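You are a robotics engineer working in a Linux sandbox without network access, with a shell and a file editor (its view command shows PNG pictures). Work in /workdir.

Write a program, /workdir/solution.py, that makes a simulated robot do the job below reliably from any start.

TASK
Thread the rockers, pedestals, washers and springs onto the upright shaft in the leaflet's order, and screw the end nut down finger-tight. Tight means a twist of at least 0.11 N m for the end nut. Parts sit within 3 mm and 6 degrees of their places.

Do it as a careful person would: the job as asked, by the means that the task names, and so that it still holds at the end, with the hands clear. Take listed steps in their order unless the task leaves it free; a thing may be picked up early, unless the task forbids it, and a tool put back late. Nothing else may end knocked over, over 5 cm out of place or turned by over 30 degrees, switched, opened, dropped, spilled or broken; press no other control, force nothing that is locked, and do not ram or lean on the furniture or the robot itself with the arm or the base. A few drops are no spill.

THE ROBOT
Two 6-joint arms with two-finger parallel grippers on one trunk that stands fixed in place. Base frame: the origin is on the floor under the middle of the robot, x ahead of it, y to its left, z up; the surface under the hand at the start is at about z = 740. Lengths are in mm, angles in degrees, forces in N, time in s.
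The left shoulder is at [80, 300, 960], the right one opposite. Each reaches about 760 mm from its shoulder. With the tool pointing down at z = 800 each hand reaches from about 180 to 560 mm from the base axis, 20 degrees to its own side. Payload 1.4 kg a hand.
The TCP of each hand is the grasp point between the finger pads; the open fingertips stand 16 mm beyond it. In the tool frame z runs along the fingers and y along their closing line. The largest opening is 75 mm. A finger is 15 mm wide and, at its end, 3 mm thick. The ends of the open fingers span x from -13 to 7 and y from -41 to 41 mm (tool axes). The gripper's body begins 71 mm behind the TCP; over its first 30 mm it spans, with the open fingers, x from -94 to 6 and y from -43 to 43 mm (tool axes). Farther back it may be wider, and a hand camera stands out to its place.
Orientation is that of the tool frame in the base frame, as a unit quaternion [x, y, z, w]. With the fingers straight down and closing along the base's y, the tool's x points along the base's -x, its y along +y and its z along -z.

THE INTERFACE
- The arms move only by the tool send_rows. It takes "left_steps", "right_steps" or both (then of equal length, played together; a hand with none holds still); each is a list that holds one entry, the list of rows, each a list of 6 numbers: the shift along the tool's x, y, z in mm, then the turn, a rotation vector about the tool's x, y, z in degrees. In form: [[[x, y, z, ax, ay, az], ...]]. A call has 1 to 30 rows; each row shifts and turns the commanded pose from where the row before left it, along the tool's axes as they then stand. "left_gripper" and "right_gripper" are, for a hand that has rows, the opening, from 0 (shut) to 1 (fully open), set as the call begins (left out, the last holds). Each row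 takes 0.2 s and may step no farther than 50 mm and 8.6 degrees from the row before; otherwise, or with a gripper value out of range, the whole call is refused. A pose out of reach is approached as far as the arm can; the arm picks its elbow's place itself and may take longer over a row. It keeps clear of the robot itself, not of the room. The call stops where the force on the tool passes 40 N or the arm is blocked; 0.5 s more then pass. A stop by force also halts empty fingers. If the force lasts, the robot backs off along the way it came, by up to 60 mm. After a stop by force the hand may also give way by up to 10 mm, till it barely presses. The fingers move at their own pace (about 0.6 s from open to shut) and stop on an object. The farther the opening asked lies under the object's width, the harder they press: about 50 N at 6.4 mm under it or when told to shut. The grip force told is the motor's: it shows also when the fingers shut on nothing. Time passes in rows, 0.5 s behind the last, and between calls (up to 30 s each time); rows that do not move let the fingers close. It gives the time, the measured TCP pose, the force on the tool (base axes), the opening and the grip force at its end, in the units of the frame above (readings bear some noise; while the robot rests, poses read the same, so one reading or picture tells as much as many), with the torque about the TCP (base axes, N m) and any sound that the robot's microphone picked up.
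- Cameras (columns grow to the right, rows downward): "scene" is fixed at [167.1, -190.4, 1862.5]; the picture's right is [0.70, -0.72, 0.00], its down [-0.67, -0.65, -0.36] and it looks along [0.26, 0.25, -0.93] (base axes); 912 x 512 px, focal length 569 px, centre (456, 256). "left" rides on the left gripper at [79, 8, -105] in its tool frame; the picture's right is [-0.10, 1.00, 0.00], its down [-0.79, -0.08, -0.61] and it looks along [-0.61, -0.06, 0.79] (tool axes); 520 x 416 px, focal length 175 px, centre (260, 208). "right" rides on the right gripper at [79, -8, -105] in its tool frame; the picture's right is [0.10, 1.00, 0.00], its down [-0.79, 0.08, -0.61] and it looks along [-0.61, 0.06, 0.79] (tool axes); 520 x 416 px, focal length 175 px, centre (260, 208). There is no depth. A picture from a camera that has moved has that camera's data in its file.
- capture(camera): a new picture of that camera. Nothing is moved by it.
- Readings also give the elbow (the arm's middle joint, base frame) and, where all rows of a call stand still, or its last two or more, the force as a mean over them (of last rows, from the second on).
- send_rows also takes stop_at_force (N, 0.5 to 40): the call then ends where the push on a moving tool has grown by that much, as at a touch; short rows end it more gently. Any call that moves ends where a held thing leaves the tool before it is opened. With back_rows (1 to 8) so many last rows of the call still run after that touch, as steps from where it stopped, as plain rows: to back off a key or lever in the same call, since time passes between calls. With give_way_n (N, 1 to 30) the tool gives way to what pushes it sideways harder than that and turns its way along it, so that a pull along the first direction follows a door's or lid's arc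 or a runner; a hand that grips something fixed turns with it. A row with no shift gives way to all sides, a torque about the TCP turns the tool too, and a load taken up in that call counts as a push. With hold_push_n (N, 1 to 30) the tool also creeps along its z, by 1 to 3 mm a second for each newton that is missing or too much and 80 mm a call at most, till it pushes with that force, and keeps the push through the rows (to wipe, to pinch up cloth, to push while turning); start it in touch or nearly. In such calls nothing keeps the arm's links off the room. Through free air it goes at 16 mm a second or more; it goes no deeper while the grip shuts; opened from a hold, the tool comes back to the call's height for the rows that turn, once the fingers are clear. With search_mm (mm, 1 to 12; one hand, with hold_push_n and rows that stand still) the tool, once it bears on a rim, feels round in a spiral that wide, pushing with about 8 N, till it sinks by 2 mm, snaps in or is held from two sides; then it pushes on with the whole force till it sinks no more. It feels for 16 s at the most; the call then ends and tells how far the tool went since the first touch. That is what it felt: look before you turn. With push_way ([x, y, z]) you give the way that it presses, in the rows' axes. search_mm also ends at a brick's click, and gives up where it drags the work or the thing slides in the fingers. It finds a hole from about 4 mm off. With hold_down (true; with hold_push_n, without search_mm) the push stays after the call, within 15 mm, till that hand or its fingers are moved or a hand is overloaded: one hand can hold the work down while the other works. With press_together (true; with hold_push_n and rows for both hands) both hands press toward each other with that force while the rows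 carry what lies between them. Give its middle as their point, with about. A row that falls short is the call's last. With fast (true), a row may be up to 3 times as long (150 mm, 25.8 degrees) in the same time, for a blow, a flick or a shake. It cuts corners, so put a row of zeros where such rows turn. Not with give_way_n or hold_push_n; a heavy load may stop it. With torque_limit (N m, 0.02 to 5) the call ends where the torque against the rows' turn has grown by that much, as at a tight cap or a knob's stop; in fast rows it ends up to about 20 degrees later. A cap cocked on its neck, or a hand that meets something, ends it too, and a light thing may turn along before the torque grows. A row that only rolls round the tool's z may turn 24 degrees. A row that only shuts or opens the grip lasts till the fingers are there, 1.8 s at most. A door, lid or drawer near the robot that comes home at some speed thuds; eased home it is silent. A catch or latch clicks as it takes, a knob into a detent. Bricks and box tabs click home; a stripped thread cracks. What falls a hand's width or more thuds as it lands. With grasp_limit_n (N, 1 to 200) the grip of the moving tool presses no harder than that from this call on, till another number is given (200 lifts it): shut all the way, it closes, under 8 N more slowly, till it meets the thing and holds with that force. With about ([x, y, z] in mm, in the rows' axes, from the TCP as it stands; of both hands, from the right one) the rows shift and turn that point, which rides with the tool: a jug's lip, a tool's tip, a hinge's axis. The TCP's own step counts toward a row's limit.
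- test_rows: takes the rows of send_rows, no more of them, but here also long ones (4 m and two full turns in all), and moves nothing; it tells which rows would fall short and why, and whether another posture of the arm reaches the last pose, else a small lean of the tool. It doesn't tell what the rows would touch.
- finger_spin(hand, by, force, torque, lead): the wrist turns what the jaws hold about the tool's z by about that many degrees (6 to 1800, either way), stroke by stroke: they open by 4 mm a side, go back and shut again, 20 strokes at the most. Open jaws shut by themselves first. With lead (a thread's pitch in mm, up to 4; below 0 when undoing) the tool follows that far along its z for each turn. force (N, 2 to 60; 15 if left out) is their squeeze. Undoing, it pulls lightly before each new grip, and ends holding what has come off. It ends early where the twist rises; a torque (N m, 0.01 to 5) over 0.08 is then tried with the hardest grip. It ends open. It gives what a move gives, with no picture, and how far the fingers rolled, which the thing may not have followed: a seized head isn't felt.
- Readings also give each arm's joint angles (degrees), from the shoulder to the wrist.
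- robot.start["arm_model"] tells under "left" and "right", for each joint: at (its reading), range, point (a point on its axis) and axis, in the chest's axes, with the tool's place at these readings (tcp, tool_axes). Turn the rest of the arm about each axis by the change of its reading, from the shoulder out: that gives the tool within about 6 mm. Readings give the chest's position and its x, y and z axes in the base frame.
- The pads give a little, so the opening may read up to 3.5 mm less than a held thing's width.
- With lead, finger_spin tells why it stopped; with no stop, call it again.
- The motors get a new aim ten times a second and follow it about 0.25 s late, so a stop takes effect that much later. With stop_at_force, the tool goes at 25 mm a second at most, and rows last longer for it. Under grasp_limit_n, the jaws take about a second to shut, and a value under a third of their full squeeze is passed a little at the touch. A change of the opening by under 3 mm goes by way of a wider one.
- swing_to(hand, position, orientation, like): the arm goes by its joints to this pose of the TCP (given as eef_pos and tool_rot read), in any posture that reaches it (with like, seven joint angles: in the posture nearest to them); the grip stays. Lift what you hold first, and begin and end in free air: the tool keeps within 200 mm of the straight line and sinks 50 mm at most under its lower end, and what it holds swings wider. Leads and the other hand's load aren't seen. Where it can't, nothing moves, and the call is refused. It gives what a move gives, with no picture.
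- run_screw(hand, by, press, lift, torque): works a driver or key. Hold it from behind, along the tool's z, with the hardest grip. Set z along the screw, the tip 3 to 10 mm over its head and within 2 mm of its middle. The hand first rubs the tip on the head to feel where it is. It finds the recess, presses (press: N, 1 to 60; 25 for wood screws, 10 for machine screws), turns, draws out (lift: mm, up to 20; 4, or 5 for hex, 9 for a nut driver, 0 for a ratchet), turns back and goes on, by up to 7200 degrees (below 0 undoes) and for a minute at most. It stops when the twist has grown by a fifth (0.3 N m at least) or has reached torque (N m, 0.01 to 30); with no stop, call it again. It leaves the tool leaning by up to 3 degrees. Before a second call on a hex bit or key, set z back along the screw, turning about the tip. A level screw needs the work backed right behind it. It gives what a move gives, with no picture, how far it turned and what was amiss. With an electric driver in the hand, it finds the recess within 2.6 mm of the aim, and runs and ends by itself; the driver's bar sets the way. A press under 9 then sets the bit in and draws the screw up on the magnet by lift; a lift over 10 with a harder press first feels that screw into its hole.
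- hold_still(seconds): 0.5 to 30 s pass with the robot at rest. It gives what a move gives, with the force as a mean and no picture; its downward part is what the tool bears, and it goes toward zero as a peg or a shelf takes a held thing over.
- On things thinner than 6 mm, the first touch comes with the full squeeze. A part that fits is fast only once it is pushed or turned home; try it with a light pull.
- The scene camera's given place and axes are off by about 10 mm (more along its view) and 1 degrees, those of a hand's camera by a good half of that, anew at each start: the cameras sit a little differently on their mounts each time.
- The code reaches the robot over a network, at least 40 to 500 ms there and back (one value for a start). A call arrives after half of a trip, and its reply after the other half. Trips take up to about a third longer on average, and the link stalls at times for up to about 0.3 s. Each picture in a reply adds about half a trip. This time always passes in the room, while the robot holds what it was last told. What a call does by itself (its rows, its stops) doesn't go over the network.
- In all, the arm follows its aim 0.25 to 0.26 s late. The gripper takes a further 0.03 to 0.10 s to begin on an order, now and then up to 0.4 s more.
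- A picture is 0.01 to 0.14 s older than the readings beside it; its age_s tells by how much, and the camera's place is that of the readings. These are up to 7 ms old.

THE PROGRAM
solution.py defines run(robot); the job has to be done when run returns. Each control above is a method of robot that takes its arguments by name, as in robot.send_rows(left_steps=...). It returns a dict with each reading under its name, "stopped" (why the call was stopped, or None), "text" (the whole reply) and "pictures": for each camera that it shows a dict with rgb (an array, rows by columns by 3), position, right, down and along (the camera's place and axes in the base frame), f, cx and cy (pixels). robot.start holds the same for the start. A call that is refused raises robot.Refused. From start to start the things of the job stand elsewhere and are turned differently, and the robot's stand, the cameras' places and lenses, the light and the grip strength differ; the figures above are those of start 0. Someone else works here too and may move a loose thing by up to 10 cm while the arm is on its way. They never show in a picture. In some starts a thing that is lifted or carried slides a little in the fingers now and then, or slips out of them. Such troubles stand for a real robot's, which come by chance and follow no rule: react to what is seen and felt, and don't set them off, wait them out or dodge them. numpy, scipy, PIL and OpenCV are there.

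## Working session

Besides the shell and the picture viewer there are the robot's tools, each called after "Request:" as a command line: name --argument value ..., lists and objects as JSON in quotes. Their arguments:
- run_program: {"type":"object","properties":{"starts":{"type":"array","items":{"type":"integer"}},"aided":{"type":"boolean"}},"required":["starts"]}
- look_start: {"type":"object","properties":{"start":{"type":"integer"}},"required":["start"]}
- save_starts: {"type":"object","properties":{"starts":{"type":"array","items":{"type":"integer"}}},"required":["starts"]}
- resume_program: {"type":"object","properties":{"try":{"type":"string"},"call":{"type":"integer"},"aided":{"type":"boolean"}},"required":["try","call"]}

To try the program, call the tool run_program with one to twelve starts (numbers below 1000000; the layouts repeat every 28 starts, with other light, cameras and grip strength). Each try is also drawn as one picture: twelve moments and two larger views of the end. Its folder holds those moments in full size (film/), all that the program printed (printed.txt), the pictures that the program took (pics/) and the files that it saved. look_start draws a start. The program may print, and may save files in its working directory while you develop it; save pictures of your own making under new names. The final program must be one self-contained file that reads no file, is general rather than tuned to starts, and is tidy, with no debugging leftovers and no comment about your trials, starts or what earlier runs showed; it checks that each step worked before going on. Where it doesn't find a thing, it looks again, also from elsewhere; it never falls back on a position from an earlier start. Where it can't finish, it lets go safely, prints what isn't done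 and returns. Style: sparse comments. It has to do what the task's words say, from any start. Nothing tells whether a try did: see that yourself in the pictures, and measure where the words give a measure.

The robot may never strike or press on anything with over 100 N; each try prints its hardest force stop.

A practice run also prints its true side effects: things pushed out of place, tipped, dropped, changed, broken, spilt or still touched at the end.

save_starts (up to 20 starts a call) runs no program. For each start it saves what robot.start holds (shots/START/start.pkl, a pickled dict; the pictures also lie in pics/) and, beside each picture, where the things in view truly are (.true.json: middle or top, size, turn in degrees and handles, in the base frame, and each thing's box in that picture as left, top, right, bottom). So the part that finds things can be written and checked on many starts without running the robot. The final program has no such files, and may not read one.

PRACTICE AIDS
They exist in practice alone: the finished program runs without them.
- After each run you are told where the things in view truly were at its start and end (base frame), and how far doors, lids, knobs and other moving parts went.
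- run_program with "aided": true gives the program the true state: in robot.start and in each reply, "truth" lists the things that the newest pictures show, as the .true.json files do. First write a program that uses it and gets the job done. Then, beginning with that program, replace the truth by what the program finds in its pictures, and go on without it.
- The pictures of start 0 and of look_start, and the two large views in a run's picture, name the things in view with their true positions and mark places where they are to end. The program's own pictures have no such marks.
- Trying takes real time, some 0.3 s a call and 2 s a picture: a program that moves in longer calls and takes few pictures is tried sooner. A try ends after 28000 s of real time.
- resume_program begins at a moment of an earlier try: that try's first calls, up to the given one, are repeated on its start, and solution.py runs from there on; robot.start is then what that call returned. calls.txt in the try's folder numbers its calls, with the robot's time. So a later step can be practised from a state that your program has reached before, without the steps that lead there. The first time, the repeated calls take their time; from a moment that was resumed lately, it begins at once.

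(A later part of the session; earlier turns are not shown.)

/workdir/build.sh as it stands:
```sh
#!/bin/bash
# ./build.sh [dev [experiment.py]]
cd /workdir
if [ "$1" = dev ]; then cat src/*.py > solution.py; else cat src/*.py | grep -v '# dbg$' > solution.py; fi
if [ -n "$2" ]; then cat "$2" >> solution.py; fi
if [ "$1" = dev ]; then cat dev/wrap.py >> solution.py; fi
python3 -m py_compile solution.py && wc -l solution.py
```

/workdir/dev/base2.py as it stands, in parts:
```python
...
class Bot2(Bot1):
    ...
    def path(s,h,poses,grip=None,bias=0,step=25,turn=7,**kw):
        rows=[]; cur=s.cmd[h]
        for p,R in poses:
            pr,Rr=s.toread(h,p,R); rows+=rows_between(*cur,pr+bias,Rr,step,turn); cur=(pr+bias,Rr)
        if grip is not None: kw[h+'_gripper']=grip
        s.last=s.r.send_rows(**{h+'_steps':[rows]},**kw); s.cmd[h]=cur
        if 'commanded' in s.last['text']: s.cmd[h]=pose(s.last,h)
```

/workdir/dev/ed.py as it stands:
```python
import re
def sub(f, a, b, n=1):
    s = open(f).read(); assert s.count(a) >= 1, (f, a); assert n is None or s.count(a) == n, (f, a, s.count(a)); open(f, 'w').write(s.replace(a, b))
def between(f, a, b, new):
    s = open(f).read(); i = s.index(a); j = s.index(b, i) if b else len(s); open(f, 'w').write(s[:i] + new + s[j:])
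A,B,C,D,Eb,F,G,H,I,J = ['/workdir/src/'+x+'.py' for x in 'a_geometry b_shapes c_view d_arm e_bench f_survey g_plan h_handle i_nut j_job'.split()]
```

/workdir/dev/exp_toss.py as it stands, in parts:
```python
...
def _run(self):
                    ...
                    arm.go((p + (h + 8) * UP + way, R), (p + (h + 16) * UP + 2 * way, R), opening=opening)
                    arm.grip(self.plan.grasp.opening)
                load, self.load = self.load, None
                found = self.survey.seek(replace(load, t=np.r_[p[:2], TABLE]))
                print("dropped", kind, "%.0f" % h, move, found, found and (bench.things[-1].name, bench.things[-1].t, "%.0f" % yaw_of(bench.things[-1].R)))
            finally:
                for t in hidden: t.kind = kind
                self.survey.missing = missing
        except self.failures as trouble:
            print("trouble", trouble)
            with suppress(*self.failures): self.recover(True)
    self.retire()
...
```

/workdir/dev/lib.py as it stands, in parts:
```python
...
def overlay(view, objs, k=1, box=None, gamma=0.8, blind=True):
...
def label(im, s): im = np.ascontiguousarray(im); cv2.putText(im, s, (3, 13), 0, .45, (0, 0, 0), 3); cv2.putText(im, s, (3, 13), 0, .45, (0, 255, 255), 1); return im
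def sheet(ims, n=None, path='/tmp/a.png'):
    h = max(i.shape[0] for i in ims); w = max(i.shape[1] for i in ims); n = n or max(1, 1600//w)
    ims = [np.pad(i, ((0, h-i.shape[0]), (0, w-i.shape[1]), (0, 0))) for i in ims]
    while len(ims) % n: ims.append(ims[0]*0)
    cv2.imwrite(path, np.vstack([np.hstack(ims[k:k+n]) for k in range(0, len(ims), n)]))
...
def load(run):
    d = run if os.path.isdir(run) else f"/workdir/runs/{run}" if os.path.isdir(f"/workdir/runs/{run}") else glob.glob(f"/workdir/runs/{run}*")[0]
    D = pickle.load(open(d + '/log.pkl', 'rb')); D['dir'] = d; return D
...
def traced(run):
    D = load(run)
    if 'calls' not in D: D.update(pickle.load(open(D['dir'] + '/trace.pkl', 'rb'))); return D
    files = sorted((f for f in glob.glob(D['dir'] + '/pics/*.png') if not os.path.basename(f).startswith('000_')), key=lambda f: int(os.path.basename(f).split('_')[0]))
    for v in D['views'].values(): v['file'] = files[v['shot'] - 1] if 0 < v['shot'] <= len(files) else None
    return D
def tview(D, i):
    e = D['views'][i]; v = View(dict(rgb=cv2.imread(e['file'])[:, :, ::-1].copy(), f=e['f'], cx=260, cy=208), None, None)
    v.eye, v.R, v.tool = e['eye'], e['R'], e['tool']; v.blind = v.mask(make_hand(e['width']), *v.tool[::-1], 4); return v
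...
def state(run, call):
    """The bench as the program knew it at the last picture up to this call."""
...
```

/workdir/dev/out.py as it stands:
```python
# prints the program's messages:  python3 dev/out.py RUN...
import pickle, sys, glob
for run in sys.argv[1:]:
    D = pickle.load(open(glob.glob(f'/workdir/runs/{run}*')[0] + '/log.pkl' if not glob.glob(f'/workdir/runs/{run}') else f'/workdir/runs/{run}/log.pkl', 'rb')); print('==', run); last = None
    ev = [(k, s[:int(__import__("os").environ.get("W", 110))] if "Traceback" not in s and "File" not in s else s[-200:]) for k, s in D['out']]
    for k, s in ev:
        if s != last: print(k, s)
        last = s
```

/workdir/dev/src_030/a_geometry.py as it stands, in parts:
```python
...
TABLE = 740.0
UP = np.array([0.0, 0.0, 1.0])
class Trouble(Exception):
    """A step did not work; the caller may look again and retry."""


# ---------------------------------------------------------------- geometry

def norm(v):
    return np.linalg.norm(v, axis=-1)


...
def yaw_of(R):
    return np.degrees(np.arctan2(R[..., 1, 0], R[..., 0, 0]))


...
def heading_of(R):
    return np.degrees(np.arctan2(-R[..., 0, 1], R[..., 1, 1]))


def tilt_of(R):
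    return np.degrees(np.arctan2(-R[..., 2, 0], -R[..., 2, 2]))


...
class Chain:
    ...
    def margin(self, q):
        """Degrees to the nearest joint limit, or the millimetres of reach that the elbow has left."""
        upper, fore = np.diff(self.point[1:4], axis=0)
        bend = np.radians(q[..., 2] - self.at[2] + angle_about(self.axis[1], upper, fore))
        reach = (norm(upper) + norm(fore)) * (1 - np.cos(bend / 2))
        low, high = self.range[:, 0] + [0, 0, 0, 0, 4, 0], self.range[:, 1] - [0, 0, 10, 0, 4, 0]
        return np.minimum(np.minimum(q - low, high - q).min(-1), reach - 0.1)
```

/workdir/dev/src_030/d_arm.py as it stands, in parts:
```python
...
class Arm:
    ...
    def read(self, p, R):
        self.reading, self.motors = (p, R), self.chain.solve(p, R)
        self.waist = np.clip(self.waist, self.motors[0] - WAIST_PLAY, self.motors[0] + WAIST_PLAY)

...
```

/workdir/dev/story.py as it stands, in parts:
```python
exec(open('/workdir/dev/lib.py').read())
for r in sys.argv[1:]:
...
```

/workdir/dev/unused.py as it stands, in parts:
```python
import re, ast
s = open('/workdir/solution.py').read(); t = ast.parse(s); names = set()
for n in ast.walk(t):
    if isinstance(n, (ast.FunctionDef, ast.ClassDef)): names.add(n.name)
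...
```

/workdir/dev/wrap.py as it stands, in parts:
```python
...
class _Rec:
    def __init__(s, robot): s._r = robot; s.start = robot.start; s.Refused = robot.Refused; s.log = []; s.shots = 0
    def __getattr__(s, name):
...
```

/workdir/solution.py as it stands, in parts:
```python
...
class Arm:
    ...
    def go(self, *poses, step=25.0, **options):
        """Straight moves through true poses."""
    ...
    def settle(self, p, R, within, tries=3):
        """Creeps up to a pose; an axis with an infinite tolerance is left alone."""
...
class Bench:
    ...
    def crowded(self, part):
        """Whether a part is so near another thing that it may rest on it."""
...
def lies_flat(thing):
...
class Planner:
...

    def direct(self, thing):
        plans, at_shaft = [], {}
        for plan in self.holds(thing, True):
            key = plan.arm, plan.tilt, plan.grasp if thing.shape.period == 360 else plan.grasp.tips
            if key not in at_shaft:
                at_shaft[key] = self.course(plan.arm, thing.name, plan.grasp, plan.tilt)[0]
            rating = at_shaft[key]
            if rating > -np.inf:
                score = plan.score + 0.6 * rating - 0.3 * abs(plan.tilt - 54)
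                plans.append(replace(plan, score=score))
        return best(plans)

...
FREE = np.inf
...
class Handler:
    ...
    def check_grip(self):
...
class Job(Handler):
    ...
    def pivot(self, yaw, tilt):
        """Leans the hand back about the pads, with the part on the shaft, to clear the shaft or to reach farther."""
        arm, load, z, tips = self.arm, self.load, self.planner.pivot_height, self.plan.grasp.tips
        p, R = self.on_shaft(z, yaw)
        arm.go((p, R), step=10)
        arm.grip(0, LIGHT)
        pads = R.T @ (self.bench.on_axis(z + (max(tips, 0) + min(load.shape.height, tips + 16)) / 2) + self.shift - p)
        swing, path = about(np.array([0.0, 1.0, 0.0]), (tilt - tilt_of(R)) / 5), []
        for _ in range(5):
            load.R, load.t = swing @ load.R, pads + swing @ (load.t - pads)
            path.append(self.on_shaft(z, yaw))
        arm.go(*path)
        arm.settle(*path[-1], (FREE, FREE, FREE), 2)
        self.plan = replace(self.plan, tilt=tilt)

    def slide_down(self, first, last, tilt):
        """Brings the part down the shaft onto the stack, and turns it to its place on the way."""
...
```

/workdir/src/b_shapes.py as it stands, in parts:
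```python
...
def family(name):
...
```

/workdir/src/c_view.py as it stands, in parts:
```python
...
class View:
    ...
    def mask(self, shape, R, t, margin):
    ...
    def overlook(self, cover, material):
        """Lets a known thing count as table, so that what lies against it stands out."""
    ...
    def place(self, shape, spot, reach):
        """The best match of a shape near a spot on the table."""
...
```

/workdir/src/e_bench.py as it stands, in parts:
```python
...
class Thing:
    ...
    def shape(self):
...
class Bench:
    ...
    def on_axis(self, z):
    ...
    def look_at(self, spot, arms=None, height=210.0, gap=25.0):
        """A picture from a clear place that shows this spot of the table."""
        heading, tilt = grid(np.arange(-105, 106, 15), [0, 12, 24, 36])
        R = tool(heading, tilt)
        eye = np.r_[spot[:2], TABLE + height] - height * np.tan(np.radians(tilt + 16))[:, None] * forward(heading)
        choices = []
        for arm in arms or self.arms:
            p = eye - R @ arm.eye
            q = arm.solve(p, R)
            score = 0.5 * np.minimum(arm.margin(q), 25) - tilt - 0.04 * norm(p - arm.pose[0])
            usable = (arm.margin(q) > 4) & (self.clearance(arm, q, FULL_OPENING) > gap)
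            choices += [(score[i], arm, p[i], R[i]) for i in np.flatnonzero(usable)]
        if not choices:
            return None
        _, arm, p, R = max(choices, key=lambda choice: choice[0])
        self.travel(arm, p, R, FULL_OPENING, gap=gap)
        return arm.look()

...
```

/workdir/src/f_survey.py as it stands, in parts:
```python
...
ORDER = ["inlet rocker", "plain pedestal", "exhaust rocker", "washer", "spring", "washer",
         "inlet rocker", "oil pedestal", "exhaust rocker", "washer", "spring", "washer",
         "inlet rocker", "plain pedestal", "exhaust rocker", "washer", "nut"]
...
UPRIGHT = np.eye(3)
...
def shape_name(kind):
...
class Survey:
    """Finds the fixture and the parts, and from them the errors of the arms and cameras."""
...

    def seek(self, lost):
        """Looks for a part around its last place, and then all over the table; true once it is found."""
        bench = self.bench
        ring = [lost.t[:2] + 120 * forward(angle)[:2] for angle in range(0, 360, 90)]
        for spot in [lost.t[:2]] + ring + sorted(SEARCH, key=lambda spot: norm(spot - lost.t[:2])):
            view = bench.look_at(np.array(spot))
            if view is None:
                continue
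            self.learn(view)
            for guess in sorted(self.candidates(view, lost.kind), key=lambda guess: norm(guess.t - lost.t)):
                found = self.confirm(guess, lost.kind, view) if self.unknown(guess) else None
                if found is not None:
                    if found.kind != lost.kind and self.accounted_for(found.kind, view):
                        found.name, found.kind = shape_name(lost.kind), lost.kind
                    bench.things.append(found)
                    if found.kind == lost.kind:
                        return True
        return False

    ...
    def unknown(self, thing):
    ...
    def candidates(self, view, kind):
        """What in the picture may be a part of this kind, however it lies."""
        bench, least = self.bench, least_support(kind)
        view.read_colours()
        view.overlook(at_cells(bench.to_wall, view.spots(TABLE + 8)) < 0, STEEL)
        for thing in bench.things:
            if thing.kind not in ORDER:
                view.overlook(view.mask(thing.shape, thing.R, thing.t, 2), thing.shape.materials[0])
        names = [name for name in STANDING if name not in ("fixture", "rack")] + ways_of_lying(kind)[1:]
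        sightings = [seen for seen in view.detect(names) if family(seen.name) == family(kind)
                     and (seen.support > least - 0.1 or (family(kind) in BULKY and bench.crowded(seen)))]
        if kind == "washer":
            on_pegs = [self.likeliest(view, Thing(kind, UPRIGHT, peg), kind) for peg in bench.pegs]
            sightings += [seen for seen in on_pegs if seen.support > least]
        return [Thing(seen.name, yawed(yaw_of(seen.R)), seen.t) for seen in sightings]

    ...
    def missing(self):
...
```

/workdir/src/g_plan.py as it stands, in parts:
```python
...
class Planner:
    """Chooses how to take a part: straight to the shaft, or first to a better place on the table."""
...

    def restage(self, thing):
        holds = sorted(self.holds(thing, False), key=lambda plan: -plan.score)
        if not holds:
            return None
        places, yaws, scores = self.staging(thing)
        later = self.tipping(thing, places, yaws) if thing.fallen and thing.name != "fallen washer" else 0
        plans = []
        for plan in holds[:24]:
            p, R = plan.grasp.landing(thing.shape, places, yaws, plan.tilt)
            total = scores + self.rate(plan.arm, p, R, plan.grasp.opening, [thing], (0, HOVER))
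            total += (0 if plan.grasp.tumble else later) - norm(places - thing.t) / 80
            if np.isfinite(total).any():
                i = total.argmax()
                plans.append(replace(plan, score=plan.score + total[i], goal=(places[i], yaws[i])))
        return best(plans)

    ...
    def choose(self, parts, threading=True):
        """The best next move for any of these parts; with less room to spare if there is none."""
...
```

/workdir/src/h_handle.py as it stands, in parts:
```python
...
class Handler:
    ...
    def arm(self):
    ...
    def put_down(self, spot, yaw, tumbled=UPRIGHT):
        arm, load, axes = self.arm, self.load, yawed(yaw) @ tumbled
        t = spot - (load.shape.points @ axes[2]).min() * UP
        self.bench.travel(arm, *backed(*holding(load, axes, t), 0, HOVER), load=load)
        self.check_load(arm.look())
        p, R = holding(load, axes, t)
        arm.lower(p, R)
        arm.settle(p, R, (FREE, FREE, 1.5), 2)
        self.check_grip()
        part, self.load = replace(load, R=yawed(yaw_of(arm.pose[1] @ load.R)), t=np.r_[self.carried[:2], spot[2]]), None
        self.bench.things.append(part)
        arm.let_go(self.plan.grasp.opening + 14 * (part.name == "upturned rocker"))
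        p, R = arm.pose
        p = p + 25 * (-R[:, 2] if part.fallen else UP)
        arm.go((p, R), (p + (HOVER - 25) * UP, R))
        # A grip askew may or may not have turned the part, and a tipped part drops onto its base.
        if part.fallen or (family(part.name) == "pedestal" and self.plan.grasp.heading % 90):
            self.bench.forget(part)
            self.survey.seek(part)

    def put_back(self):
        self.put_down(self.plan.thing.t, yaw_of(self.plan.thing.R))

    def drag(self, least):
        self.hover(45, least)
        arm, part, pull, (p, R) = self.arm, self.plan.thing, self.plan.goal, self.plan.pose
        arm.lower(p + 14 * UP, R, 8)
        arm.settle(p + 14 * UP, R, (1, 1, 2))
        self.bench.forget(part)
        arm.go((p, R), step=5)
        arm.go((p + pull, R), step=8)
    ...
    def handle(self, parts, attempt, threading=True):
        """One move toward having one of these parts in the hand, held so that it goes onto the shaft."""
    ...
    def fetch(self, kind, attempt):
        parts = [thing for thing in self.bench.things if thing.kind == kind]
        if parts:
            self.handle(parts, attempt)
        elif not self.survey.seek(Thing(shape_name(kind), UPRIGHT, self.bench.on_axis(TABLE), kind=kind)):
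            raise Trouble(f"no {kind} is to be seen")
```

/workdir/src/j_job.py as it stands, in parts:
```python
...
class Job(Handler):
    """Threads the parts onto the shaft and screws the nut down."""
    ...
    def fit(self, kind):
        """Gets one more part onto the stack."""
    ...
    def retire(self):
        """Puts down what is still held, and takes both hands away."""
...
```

```bash
cd /workdir && export OMP_NUM_THREADS=1 && python3 - <<'EOF'
exec(open('/workdir/dev/ed.py').read())
sub(Eb, "usable = (arm.margin(q) > 4) &", "usable = (arm.margin(q) > 8) &")
sub(A, '''    """A step did not work; the caller may look again and retry."""
''', '''    """A step did not work; the caller may look again and retry."""


class Lost(Exception):
    """A part is nowhere on the table."""
''')
sub(F, "    def seek(self, lost):", "    def seek(self, lost, height=210.0):")
sub(F, "            view = bench.look_at(np.array(spot))\n            if view is None:", "            view = bench.look_at(np.array(spot), height=height)\n            if view is None:")
sub(F, "                if found is not None:\n                    if found.kind != lost.kind and", "                if found is not None and self.unknown(found):\n                    if found.kind != lost.kind and")
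sub(H, '''        if parts:
            self.handle(parts, attempt)
        elif not self.survey.seek(Thing(shape_name(kind), UPRIGHT, self.bench.on_axis(TABLE), kind=kind)):
            raise Trouble(f"no {kind} is to be seen")
''', '''        wanted = Thing(shape_name(kind), UPRIGHT, self.bench.on_axis(TABLE), kind=kind)
        if parts:
            self.handle(parts, attempt)
        elif not any(self.survey.seek(wanted, height) for height in (210.0, 170.0, 250.0)):
            raise Lost(f"no {kind} is to be seen")
''')
sub(J, '''        except self.failures as trouble:
            print(f"Stopped''', '''        except (*self.failures, Lost) as trouble:
            print(f"Stopped''')
sub(G, '''    def restage(self, thing):
        holds = sorted(self.holds(thing, False), key=lambda plan: -plan.score)
''', '''    def restage(self, thing, holds=()):
        holds = holds or sorted(self.holds(thing, False), key=lambda plan: -plan.score)
''')
sub(H, '''        if part.fallen or (family(part.name) == "pedestal" and self.plan.grasp.heading % 90):
''', '''        if part.fallen or part.name == "washer" or (family(part.name) == "pedestal" and self.plan.grasp.heading % 90):
''')
sub(H, '''    def put_back(self):
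        self.put_down(self.plan.thing.t, yaw_of(self.plan.thing.R))
''', '''    def put_back(self):
        """Returns the part to its place. A washer may sit aslant in the fingers, and is laid flat on the table."""
        thing, grasp = self.plan.thing, self.plan.grasp
        spot, yaw = thing.t, yaw_of(thing.R)
        if thing.name == "washer":
            plan = self.planner.restage(thing, [replace(self.plan, grasp=replace(grasp, tips=2.0))])
            if plan is not None:
                spot, yaw = plan.goal[0] + (2.0 - grasp.tips) * UP, plan.goal[1]
        self.put_down(spot, yaw)
''')
EOF
cat > /tmp/t.py <<'EOF'
exec(open('/workdir/dev/lib.py').read())
for run,call in (('035_start9',557),('034_start2',259)):
    D,b=state(run,call); P=Planner(b)
    for th in [t for t in b.things if t.name=='washer'][:2]:
        P.tried=[]
        plan=P.choose([th]); b.things.remove(th); t0=time.time()
        q=P.restage(th,[replace(plan,grasp=replace(plan.grasp,tips=2.0))]); b.things.append(th)
        print(plan.arm.name,plan.grasp.heading,plan.tilt,q and (q.goal,q.score),time.time()-t0)
EOF
python3 /tmp/t.py
```

```text
right 0 52.0 ((array([ 440., -360.,  740.]), np.float64(0.0)), np.float64(-13.3481750920913)) 0.31085801124572754
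right -30 52.0 ((array([360., -40., 740.]), np.float64(0.0)), np.float64(-13.39537192870787)) 0.32706379890441895
right -60 52.0 ((array([ 360., -240.,  740.]), np.float64(0.0)), np.float64(-13.952098857714274)) 0.3542592525482178
```

```bash
cd /workdir && export OMP_NUM_THREADS=1 && cat dev/exp_resume.py > dev/exp_resume2.py && cat >> dev/exp_resume2.py <<'EOF'
def _run(self):
    self.survey.run()
    print("missing", self.survey.missing())
    for kind in ("washer", "plain pedestal"):
        others = sorted((t for t in self.bench.things if t.kind == kind), key=lambda t: norm(t.t[:2] - [510, -300]))[1:]
        def fetch(kind, attempt):
            parts = [t for t in self.bench.things if t.kind == kind and t not in others]
            if attempt > 7: raise Lost("enough")
            if parts: self.handle(parts, attempt)
            elif not self.survey.seek(Thing(shape_name(kind), UPRIGHT, np.array([510., -300, 740]), kind=kind)): raise Lost("unseen")
        self.fetch = fetch
        try: self.fit(kind)
        except (Lost, Trouble) as e: print("Stopped", e)
    self.retire()
Job.run = _run
EOF
sed -i 's/s.log = \[\]; s.shots = 0/s.log = []; s.shots = 2 * ("_prepare" in globals())/' dev/wrap.py; ./build.sh dev dev/exp_resume2.py
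```

```text
2524 solution.py
```

Request:
resume_program --try "032_start9" --call 423 --aided true

```text
start 9: the program ran to its end; ended at 1645 s after 343 calls; force stops 0; side effects: rocker inlet6 was dropped, not set down; rocker inlet0 was dropped, not set down; rocker exhaust2 was dropped, not set down; picture: runs/036_start9/film.png
truly, at the start (base frame, mm): inlet rocker middle [520.0, 217.0, 749.0], turned 92.0 degrees; plain pedestal middle [650.0, -213.0, 751.0], turned 17.0 degrees; exhaust rocker middle [514.0, 330.0, 749.0], turned 13.0 degrees; thrust washer middle [495.0, -354.0, 757.0], turned -90.0 degrees; spacer spring middle [409.0, 54.0, 752.0], turned 179.0 degrees; thrust washer middle [495.0, -302.0, 757.0], turned -90.0 degrees; inlet rocker middle [631.0, 180.0, 749.0], turned -151.0 degrees; oil-feed pedestal middle [395.0, -146.0, 751.0], turned 27.0 degrees; exhaust rocker middle [417.0, -26.0, 749.0], turned -140.0 degrees; thrust washer middle [495.0, -250.0, 757.0], turned -90.0 degrees; spacer spring middle [554.0, -145.0, 752.0], turned -167.0 degrees; thrust washer middle [495.0, -198.0, 757.0], turned -90.0 degrees; inlet rocker middle [323.0, 71.0, 749.0], turned -82.0 degrees; plain pedestal middle [635.0, -334.0, 751.0], turned -93.0 degrees; exhaust rocker middle [404.0, 139.0, 749.0], turned 60.0 degrees; thrust washer middle [495.0, -146.0, 757.0], turned -90.0 degrees
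truly, at the end (base frame, mm): inlet rocker middle [512.0, 212.0, 749.0], turned 94.0 degrees; plain pedestal middle [513.0, 5.0, 787.0], turned -91.0 degrees; exhaust rocker middle [549.0, 321.0, 749.0], turned 45.0 degrees; thrust washer middle [495.0, -354.0, 757.0], turned -90.0 degrees; spacer spring middle [409.0, 54.0, 752.0], turned 179.0 degrees; thrust washer middle [514.0, -306.0, 753.0], turned -103.0 degrees; inlet rocker middle [431.0, 237.0, 749.0], turned -101.0 degrees; oil-feed pedestal middle [395.0, -146.0, 751.0], turned 27.0 degrees; exhaust rocker middle [380.0, -80.0, 749.0], turned -159.0 degrees; thrust washer middle [495.0, -250.0, 757.0], turned -90.0 degrees; spacer spring middle [554.0, -145.0, 752.0], turned -167.0 degrees; thrust washer middle [495.0, -198.0, 757.0], turned -90.0 degrees; plain pedestal middle [535.0, -303.0, 758.0], turned -144.0 degrees; exhaust rocker middle [360.0, 133.0, 749.0], turned 37.0 degrees; thrust washer middle [495.0, -146.0, 757.0], turned -90.0 degrees; end nut middle [427.0, -266.0, 747.0], turned -175.0 degrees
truly, parts that move: bronze bush slides from 0 (shut) to 24 (open) mm: 0 at the start, 0 to 0 on the way, 0 at the end
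calls 338 cpu 199 stack 1 troubles 2 []
```

```bash
cd /workdir && export OMP_NUM_THREADS=1 && W=130 python3 dev/out.py 036_start9 | head -90; python3 - <<'EOF'
exec(open('/workdir/dev/lib.py').read())
D=traced('036_start9')
ims=[]
k0=[k for k,s in D['out'] if s.startswith('missing')][0]
print([ (n,np.round(t).tolist(),k) for n,R,t,k in D['views'][min(i for i in D['views'] if i>k0)]['things']])
for i in sorted(D['views']):
    if i>k0 and len(ims)<9:
        V=D['views'][i]; v=tview(D,i)
        ims.append(label(overlay(v,[],blind=False),str(i)+V['where'][-25:]))
sheet(ims,3)
EOF
```

```text
== 036_start9
83 missing ['inlet rocker', 'plain pedestal']
83 direct washer [ 491.  -302.1  756. ] right 0 52.0 -8 2.5
85   hover s0.46 [-1.5 -0.2 -2.5]
95   confirm washer s0.96 [ 495.6 -356.   756. ]
97   confirm washer s0.92 [ 495.6 -251.3  756.9]
99   confirm washer s0.88 [ 494.8 -198.3  757. ]
101   confirm washer s0.81 [ 494.7 -145.9  757.1]
105   confirm fallen washer s0.84 [ 497.4 -253.5  750. ]
107   confirm washer s0.88 [ 495.  -356.1  756.8]
111   confirm fallen washer s0.49 [ 495.4 -299.   748.8]
113   confirm washer s0.88 [ 495.3 -252.1  757.1]
115   confirm washer s0.91 [ 495.3 -355.3  756.4]
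117   confirm washer s0.85 [ 495.4 -198.2  756.5]
119   confirm washer s0.88 [ 495.8 -146.3  757.1]
123   confirm washer s0.96 [ 495.6 -355.6  755.9]
125   confirm fallen washer s0.94 [ 497.1 -254.1  749.2]
127   confirm fallen washer s0.93 [ 495.9 -201.   749.5]
129   confirm fallen washer s0.44 [ 507.9 -135.9  740.1]
133   confirm washer s0.90 [ 495.5 -356.2  756.5]
135   confirm washer s0.88 [ 495.4 -250.9  756.9]
137   confirm washer s0.91 [ 494.9 -198.9  757. ]
141   confirm washer s0.89 [ 495.2 -197.8  756.3]
143   confirm washer s0.82 [ 495.6 -146.4  757.3]
147   confirm washer s0.86 [ 495.3 -355.7  757.2]
149   confirm washer s0.88 [ 495.7 -250.7  756.9]
151   confirm washer s0.90 [ 495.3 -198.   757.1]
155   confirm fallen washer s0.49 [ 499.3 -302.4  748.7]
157   confirm washer s0.92 [ 495.9 -250.8  756.3]
159   confirm fallen washer s0.36 [ 507.8 -367.3  740.2]
165   confirm fallen washer s0.86 [ 495.8 -145.8  749.2]
171   confirm washer s0.89 [ 496.  -147.1  756.2]
177   confirm washer s0.43 [ 494.6 -304.2  755.6]
179   confirm washer s0.87 [ 495.8 -146.4  756.8]
190 Retrying, as the fingers didn't close on the washer
195   confirm washer s0.92 [ 495.4 -355.3  755.9]
197   confirm washer s0.87 [ 495.9 -250.8  757.3]
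199   confirm washer s0.86 [ 495.4 -198.5  757.3]
201   confirm washer s0.86 [ 495.4 -146.1  757. ]
205   confirm washer s0.88 [ 495.  -355.2  756.2]
209   confirm washer s0.44 [ 494.5 -302.   756.1]
211   confirm washer s0.92 [ 495.9 -251.7  756.7]
213   confirm fallen washer s0.88 [ 497.3 -198.   749.5]
215   confirm washer s0.85 [ 495.6 -146.   757.4]
219   confirm washer s0.97 [ 495.5 -250.2  756.2]
221   confirm washer s0.95 [ 494.7 -355.7  756.4]
223   confirm washer s0.86 [ 495.7 -198.6  756.1]
225   confirm washer s0.84 [ 495.7 -147.2  756.6]
229   confirm washer s0.89 [ 495.5 -356.7  756.5]
231   confirm washer s0.93 [ 495.2 -250.2  756.8]
233   confirm washer s0.89 [ 495.1 -198.   757.5]
237   confirm washer s0.90 [ 495.7 -251.   756. ]
239   confirm washer s0.89 [ 496.1 -198.6  757.6]
241   confirm washer s0.83 [ 495.7 -145.9  757.5]
245   confirm washer s0.88 [ 495.1 -356.1  756.5]
247   confirm washer s0.88 [ 495.8 -250.6  756.5]
249   confirm fallen washer s0.32 [ 489.7 -173.7  740.2]
253   confirm washer s0.45 [ 494.5 -302.1  756. ]
255   confirm washer s0.93 [ 495.8 -251.4  756.2]
257   confirm fallen washer s0.94 [ 495.5 -198.5  748.3]
263   confirm washer s0.89 [ 495.2 -198.1  757.4]
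265   confirm fallen washer s0.30 [ 493.5 -131.4  740.2]
269   confirm washer s0.44 [ 495.4 -304.4  755.8]
271   confirm washer s0.98 [ 495.5 -354.3  756.1]
275   confirm washer s0.94 [ 496.4 -147.5  756. ]
281   confirm washer s0.46 [ 494.9 -304.8  756.1]
283   confirm washer s0.88 [ 496.2 -146.4  756.2]
294 Stopped unseen
294 restage plain pedestal [ 647.4 -206.5  740. ] right 0 30.0 -6 2.5
297   hover s0.85 [ 0.1  0.3 -0.1]
303   load [76.8 76. ]
308 direct plain pedestal [ 398.5 -358.1  740. ] right 90 50.0 -1 2.5
310   hover s0.84 [-0.4  0.1 -0.6]
317   load [94.2 94.6]
317   seen s0.75 [ 0.  -1.3]
320   low 1007.8
322   feel 2.7 -0.4 z1007.6
324   feel 4.7 2.9 z1010.4
327   press 985.6 [-0.5  0.1]
328   engage -11.4
332   seat 5.9
336   plain pedestal s0.85 b0.92 [1.4 0.7 0.2] [-0.   0.   0.6] -0.7 was -0.6
[('fixture', [520.0, 5.0, 740.0], 'fixture'), ('spring', [410.0, 54.0, 740.0], 'spring'), ('spring', [554.0, -145.0, 740.0], 'spring'), ('pedestal', [648.0, -206.0, 740.0], 'plain pedestal'), ('nut', [427.0, -267.0, 740.0], 'nut'), ('oil pedestal', [397.0, -149.0, 740.0], 'oil pedestal'), ('rocker', [516.0, 207.0, 740.0], 'inlet rocker'), ('rack', [495.0, -251.0, 740.0], 'rack'), ('rocker', [431.0, 242.0, 740.0], 'inlet rocker'), ('rocker', [385.0, -76.0, 740.0], 'exhaust rocker'), ('rocker', [548.0, 316.0, 740.0], 'exhaust rocker'), ('rocker', [358.0, 128.0, 740.0], 'exhaust rocker'), ('washer', [496.0, -146.0, 756.0], 'washer'), ('washer', [496.0, -198.0, 756.0], 'washer'), ('washer', [496.0, -250.0, 756.0], 'washer'), ('washer', [491.0, -302.0, 756.0], 'washer'), ('washer', [496.0, -354.0, 756.0], 'washer')]
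```

View /tmp/a.png

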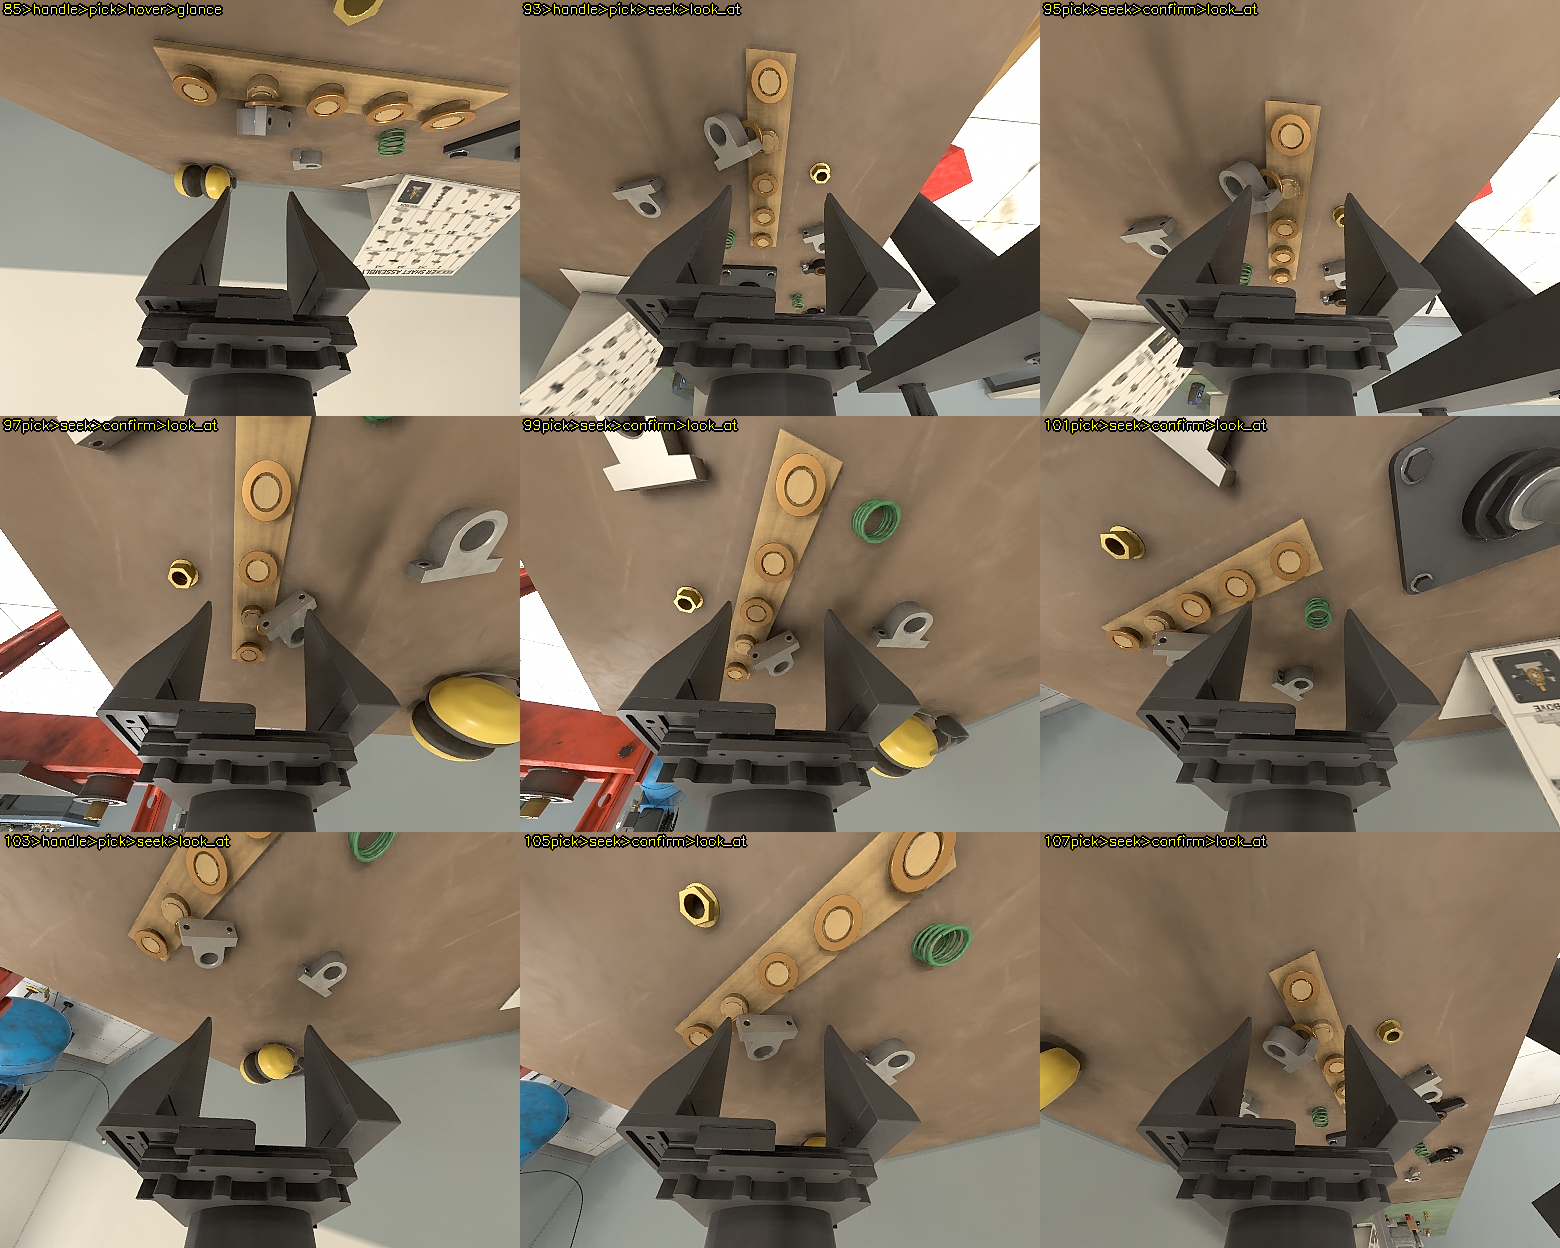

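```bash
cd /workdir && export OMP_NUM_THREADS=1 && python3 - <<'EOF'
exec(open('/workdir/dev/ed.py').read())
sub(F, '''            if thing.kind not in ORDER:
                view.overlook(view.mask(thing.shape, thing.R, thing.t, 2), thing.shape.materials[0])
''', '''            view.overlook(view.mask(thing.shape, thing.R, thing.t, 2), thing.shape.materials[0])
''')
s=open('dev/exp_resume2.py').read()
s=s.replace('("washer", "plain pedestal")','("plain pedestal", "washer")').replace('''others = sorted((t for t in self.bench.things if t.kind == kind), key=lambda t: norm(t.t[:2] - [510, -300]))[1:]''','''others = [t for t in self.bench.things if t.kind == kind and norm(t.t[:2] - [510, -300]) > 40]''')
open('dev/exp_resume2.py','w').write(s)
EOF
cat > /tmp/t.py <<'EOF'
exec(open('/workdir/dev/lib.py').read())
for call in (93,103,121,131):
    D,b=state('036_start9',call); S=Survey(b); v=tview(D,call)
    for kind in ('washer','plain pedestal'):
        print(call,kind,[(g.name,g.t.round().tolist()) for g in S.candidates(v,kind) if S.unknown(g)])
EOF
python3 /tmp/t.py; ./build.sh dev dev/exp_resume2.py
```

```text
93 washer []
93 plain pedestal [('pedestal', [540.0, -308.0, 741.0])]
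103 washer []
103 plain pedestal [('fallen pedestal', [534.0, -301.0, 740.0])]
121 washer []
121 plain pedestal []
131 washer []
131 plain pedestal [('pedestal', [546.0, -286.0, 740.0])]
2523 solution.py
```

Request:
resume_program --try "032_start9" --call 423 --aided true

```text
start 9: the program ran to its end; ended at 1530 s after 281 calls; force stops 1, the hardest at 40 N; side effects: rocker inlet6 was dropped, not set down; rocker inlet0 was dropped, not set down; rocker exhaust2 was dropped, not set down; picture: runs/037_start9/film.png
truly, at the start (base frame, mm): inlet rocker middle [520.0, 217.0, 749.0], turned 92.0 degrees; plain pedestal middle [650.0, -213.0, 751.0], turned 17.0 degrees; exhaust rocker middle [514.0, 330.0, 749.0], turned 13.0 degrees; thrust washer middle [495.0, -354.0, 757.0], turned -90.0 degrees; spacer spring middle [409.0, 54.0, 752.0], turned 179.0 degrees; thrust washer middle [495.0, -302.0, 757.0], turned -90.0 degrees; inlet rocker middle [631.0, 180.0, 749.0], turned -151.0 degrees; oil-feed pedestal middle [395.0, -146.0, 751.0], turned 27.0 degrees; exhaust rocker middle [417.0, -26.0, 749.0], turned -140.0 degrees; thrust washer middle [495.0, -250.0, 757.0], turned -90.0 degrees; spacer spring middle [554.0, -145.0, 752.0], turned -167.0 degrees; thrust washer middle [495.0, -198.0, 757.0], turned -90.0 degrees; inlet rocker middle [323.0, 71.0, 749.0], turned -82.0 degrees; plain pedestal middle [635.0, -334.0, 751.0], turned -93.0 degrees; exhaust rocker middle [404.0, 139.0, 749.0], turned 60.0 degrees; thrust washer middle [495.0, -146.0, 757.0], turned -90.0 degrees
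truly, at the end (base frame, mm): inlet rocker middle [512.0, 212.0, 749.0], turned 94.0 degrees; plain pedestal middle [650.0, -213.0, 751.0], turned 17.0 degrees; exhaust rocker middle [549.0, 321.0, 749.0], turned 45.0 degrees; thrust washer middle [495.0, -354.0, 757.0], turned -90.0 degrees; spacer spring middle [409.0, 54.0, 752.0], turned 179.0 degrees; thrust washer middle [519.0, 5.0, 1008.0], turned -16.0 degrees; inlet rocker middle [431.0, 237.0, 749.0], turned -101.0 degrees; oil-feed pedestal middle [395.0, -146.0, 751.0], turned 27.0 degrees; exhaust rocker middle [380.0, -80.0, 749.0], turned -159.0 degrees; thrust washer middle [495.0, -250.0, 757.0], turned -90.0 degrees; spacer spring middle [554.0, -145.0, 752.0], turned -167.0 degrees; thrust washer middle [495.0, -198.0, 757.0], turned -90.0 degrees; inlet rocker middle [108.0, -183.0, 55.0], turned -158.0 degrees; plain pedestal middle [512.0, 5.0, 787.0], turned -90.0 degrees; exhaust rocker middle [360.0, 133.0, 749.0], turned 37.0 degrees; thrust washer middle [495.0, -146.0, 757.0], turned -90.0 degrees
truly, parts that move: bronze bush slides from 0 (shut) to 24 (open) mm: 0 at the start, 0 to 0 on the way, 0 at the end
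calls 276 cpu 182 stack 1 troubles 3 []
```

```bash
cd /workdir && export OMP_NUM_THREADS=1 && W=150 python3 dev/out.py 037_start9 | head -130; python3 - <<'EOF'
exec(open('/workdir/dev/lib.py').read())
D=traced('037_start9')
k0=[k for k,s in D['out'] if s.startswith('missing')][0]
last=None
for i in sorted(D['views']):
    if i>k0:
        T=[(t['name'][:5],np.round(t['centre']).tolist(),int(t['yaw']),int(t['tilt'])) for t in D['log'][i-1][2].get('truth') or [] if ('washer' in t['name'] and abs(t['centre'][0]-495)>2) or ('plain' in t['name'] and t['centre'][0]<640)]
        if T!=last: print(i,T)
        last=T
EOF
```

```text
== 037_start9
83 missing ['inlet rocker']
83 restage plain pedestal [ 536.1 -308.7  740. ] right 164 30.0 -21 2.5
85   hover s0.43 [-0.7 -1.6 -0.6]
91   load [23.  35.6]
100   confirm pedestal s0.83 [ 397.1 -361.2  739.6]
100 direct plain pedestal [ 397.1 -361.2  740. ] right 90 52.0 -1 2.5
102   hover s0.83 [-0.5  0.1 -0.2]
109   load [98.3 98.4]
109   seen s0.83 [ 0. -1.]
113   low 1010.1
115   feel 5.5 3.4 z1012.2
117   feel 4.3 3.4 z1011.3
120   press 988.4 [-0.7 -0.5]
121   engage -8.2
123   seat 0.3
127   plain pedestal s0.82 b0.89 [1.5 0.7 0. ] [-0.1  0.   0.3] 0.2 was -0.2
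128 direct washer [ 497.9 -302.1  756. ] right 0 52.0 -8 2.5
130   hover s0.64 [-0.3  0.4 -0.2]
140   confirm washer s0.96 [ 524.5 -298.2  740.5]
140 Retrying, as the fingers didn't close on the washer
143 direct washer [ 524.5 -298.2  740. ] right -15 44.0 -26 -0.5
145   hover s0.70 [-0.5 -1.3  0.7]
153   load [65.2 69.7]
153   seen s0.82 [ 0.  -0.4]
157   low 1010.4
159   feel 3.2 1.2 z1011.2
161   feel 4.4 5.6 z1013.9
163   press 1006.5 [ 0.5 -0.2]
170   t=1270.7 [] stopped in row 3 (right hand): the force on the tool passed its limit at 40 N (the readings are from after the stop); the commanded pose
170 Retrying, as the right arm stopped: stopped in row 3 (right hand): the force on the tool passed its limit at 40 N (the readings are f
178   confirm washer s0.49 [ 494.1 -301.6  756. ]
184   confirm fallen washer s0.52 [ 496.5 -306.1  748.8]
198   confirm washer s0.49 [ 495.1 -305.9  756.3]
232   confirm washer s0.49 [ 494.  -305.5  755.8]
256   confirm fallen washer s0.51 [ 497.3 -304.4  748.5]
264   confirm washer s0.52 [ 494.5 -305.1  755.9]
275 Stopped unseen
85 [('thrus', [504.0, -300.0, 756.0], -94, 27), ('plain', [530.0, -303.0, 758.0], -144, 25)]
91 [('thrus', [525.0, -298.0, 745.0], -94, 15), ('plain', [392.0, -351.0, 830.0], -159, 24)]
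98 [('thrus', [525.0, -298.0, 745.0], -94, 15), ('plain', [394.0, -353.0, 751.0], -159, 0)]
109 [('thrus', [525.0, -298.0, 745.0], -94, 15), ('plain', [512.0, 8.0, 1054.0], -90, 1)]
127 [('thrus', [525.0, -298.0, 745.0], -94, 15), ('plain', [512.0, 5.0, 787.0], -90, 1)]
153 [('thrus', [523.0, 6.0, 1053.0], -45, 16), ('plain', [512.0, 5.0, 787.0], -90, 1)]
176 [('thrus', [519.0, 5.0, 1008.0], -16, 30), ('plain', [512.0, 5.0, 787.0], -90, 1)]
187 []
189 [('thrus', [519.0, 5.0, 1008.0], -16, 30), ('plain', [512.0, 5.0, 787.0], -90, 1)]
201 [('plain', [512.0, 5.0, 787.0], -90, 1)]
214 []
236 [('plain', [512.0, 5.0, 787.0], -90, 1)]
240 []
252 [('thrus', [519.0, 5.0, 1008.0], -16, 30), ('plain', [512.0, 5.0, 787.0], -90, 1)]
254 [('plain', [512.0, 5.0, 787.0], -90, 1)]
256 []
258 [('plain', [512.0, 5.0, 787.0], -90, 1)]
261 [('thrus', [519.0, 5.0, 1008.0], -16, 30), ('plain', [512.0, 5.0, 787.0], -90, 1)]
267 [('plain', [512.0, 5.0, 787.0], -90, 1)]
271 []
```

```bash
cd /workdir && export OMP_NUM_THREADS=1 && python3 - <<'EOF'
exec(open('/workdir/dev/lib.py').read())
D=traced('037_start9')
for i in range(156,177):
    c=D['calls'].get(i)
    if c: print(i,c['where'][-45:],c['pose'][0],'%.0f %.0f'%(heading_of(c['pose'][1]),tilt_of(c['pose'][1])),D['log'][i-1][2].get('right_gripper_width'),c['load'] and c['load'][2],D['log'][i-1][2].get('right_contact_force'))
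# usual washer press heights
import re
Z=[]
for r in ['033_start3','033_start12','034_start2']+[os.path.basename(r) for r in sorted(glob.glob('runs/02[789]*'))]:
    D=load(r); kind=None; n=0
    for k,s in D['out']:
        if s.startswith('direct'): kind=s.split()[1]; n+= kind=='washer'
        if s.startswith('  press') and kind=='washer': Z.append((n,float(s.split()[1])))
Z=np.array(Z)
print(np.sort(Z[Z[:,0]<5][:,1])); print(np.sort(Z[Z[:,0]>=5][:,1]))
EOF
```

```text
156 run>fit>thread>pass_shoulder>centre>settle>go [ 520.2    4.2 1045. ] 35 45 30.2 [ 521.     4.  1032.4] [3.2, 1.2, 0.8]
157 _run>fit>thread>pass_shoulder>go [ 519.9    4.3 1023. ] 35 46 30.2 [ 520.9    4.2 1010.4] [4.7, 2.3, 1.3]
158 _run>fit>thread>pass_shoulder>feel>touch>go [ 522.4    6.2 1024.6] 35 44 30.2 [ 523.1    5.9 1012. ] [-5.5, -3.5, -1.4]
159 _run>fit>thread>pass_shoulder>feel>touch>go [ 518.2    3.4 1023.8] 35 48 30.2 [ 519.5    3.5 1011.2] [8.7, 4.9, 1.9]
160 _run>fit>thread>pass_shoulder>feel>touch>go [ 516.7    8.  1028.4] 34 47 30.2 [ 517.9    7.7 1015.9] [-3.4, -5.5, -3.3]
161 _run>fit>thread>pass_shoulder>feel>touch>go [ 523.1   -0.  1026.5] 36 46 30.2 [ 524.1   -0.1 1013.9] [-5.7, -2.0, -2.5]
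162 _run>fit>thread>pass_shoulder>centre>go [ 520.2    3.9 1026.7] 35 46 30.2 [ 521.2    3.9 1014.1] [3.9, 1.5, 0.8]
163 _run>fit>thread>pass_shoulder>press>go [ 520.9    4.4 1019. ] 35 47 30.2 [ 522.2    4.4 1006.5] [2.3, 0.1, 6.8]
164 _run>fit>thread>slide_down>pivot>go [ 520.7    4.3 1017.7] 35 49 30.2 [ 522.4    4.5 1005.2] [-0.7, -0.7, 10.7]
165 _run>fit>thread>slide_down>pivot>grip [ 520.5    4.2 1017.4] 35 49 30.4 [ 522.1    4.4 1004.9] [-0.3, -2.7, 7.5]
166 _run>fit>thread>slide_down>pivot>go [ 526.1    7.8 1009.5] 35 66 20.0 [530.1   9.7 997.8] [5.4, 4.1, 4.6]
167 _run>fit>thread>slide_down>pivot>settle>go [ 526.     8.4 1009.1] 35 63 19.6 [529.5  10.  997.2] [-1.0, -0.8, 0.7]
168 _run>fit>thread>slide_down>pivot>settle>go [ 525.6    8.9 1009.2] 35 62 19.5 [528.9  10.5 997.2] [-2.3, -0.9, 0.2]
169 _run>fit>thread>slide_down>go [558.9  35.4 984.2] 36 83 17.5 [565.5  39.5 974.4] [-20.8, -14.8, 23.2]
170 _run>fit>thread>slide_down>go [ 559.1   35.  1001.2] 36 86 17.4 [566.   39.4 991.8] [-8.1, -5.4, 3.4]
171 _run>fit>__exit__>guard>recover>grip [ 556.    37.9 1000.4] 36 86 46.3 None [-4.4, -1.1, -0.1]
172 _run>fit>__exit__>guard>recover>go [555.8  38.6 999.5] 36 87 46.6 None [-7.3, -2.9, 5.6]
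173 recover>seek>look_at>travel>sweep>anchor>rest [556.   38.3 999.6] 36 87 46.6 None [-8.2, -3.1, 3.1]
174 uard>recover>seek>look_at>travel>sweep>anchor [ 555.7   38.6 1000.9] 36 87 46.5 None [-1.8, -2.0, -0.9]
175 xit__>guard>recover>seek>look_at>travel>sweep [417.2  41.2 912.2] -0 36 75.0 None [-2.9, -5.6, -1.7]
[ 990.8  991.5  991.6  992.3  992.8  993.   993.1  993.5  993.6  993.8  993.9  994.   994.2  994.2  994.3  994.7  994.7  995.   995.   995.1  995.2  995.3  995.4  995.4  995.4  995.7  995.7  996.3
  996.4  996.5  996.8  996.9  997.   997.   997.   997.5  998.3  998.4  998.4  998.5  998.6  998.8  999.   999.   999.6  999.6  999.8  999.9 1000.2 1000.4 1001.  1001.2 1001.6 1001.6 1001.7 1001.8
 1002.2 1002.8 1002.9 1003.1 1003.3 1003.5 1003.9 1003.9 1004.  1004.2 1004.4 1004.6 1005.4 1005.5 1006.  1006.2 1007.6 1008.2 1008.4 1008.5 1008.8 1009.3 1009.3 1009.4 1009.6 1009.6 1009.7 1009.9
 1009.9 1009.9 1010.  1010.  1010.1 1010.1 1010.1 1010.2 1010.2 1010.3 1010.4 1010.5 1010.5 1010.6 1010.6 1010.6 1010.6 1010.6 1010.7 1010.9 1010.9 1010.9 1011.  1011.2 1011.2 1011.2 1011.3 1011.3
 1011.4 1011.6 1011.7 1011.8 1011.9]
[1006.9 1007.  1007.  1007.4 1007.5 1007.7 1007.8 1007.8 1007.9 1008.3 1008.3 1008.5 1008.6 1008.7 1009.3 1009.5 1010.  1010.1 1010.3 1010.3 1010.6 1010.7 1010.8 1011.  1011.6 1011.9 1012.2 1014.
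 1014.1 1014.1 1014.2 1014.3 1014.4 1014.5 1014.7 1014.7 1014.7 1014.7 1014.8 1014.8 1014.8 1014.8 1015. ]
```

```bash
cd /workdir && export OMP_NUM_THREADS=1 && python3 - <<'EOF'
exec(open('/workdir/dev/ed.py').read())
sub(G, '''    def direct(self, thing):
        plans, at_shaft = [], {}
''', '''    def direct(self, thing):
        """The best way straight to the shaft; none for a washer that may lean on something and would jam there."""
        if lies_flat(thing) and self.bench.crowded(thing):
            return None
        plans, at_shaft = [], {}
''')
sub(J, '''        self.plan = replace(self.plan, tilt=tilt)
''', '''        self.plan = replace(self.plan, tilt=tilt)
        self.check_grip()
''')
sub(J, '''        arm.go(*path)
        arm.settle(*path[-1], (FREE, FREE, FREE), 2)
        self.plan = replace(self.plan, tilt=tilt)
        self.check_grip()
''', '''        arm.go(*path)
        self.plan = replace(self.plan, tilt=tilt)
        self.check_grip()
        arm.settle(*path[-1], (FREE, FREE, FREE), 2)
''')
EOF
./build.sh; grep -c dbg solution.py; awk 'length>120' solution.py | head; python3 dev/unused.py; ./build.sh dev dev/exp_resume2.py
```

```text
2434 solution.py
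0
once: []
stored only: set()
pose {'_yaw'}
2527 solution.py
```

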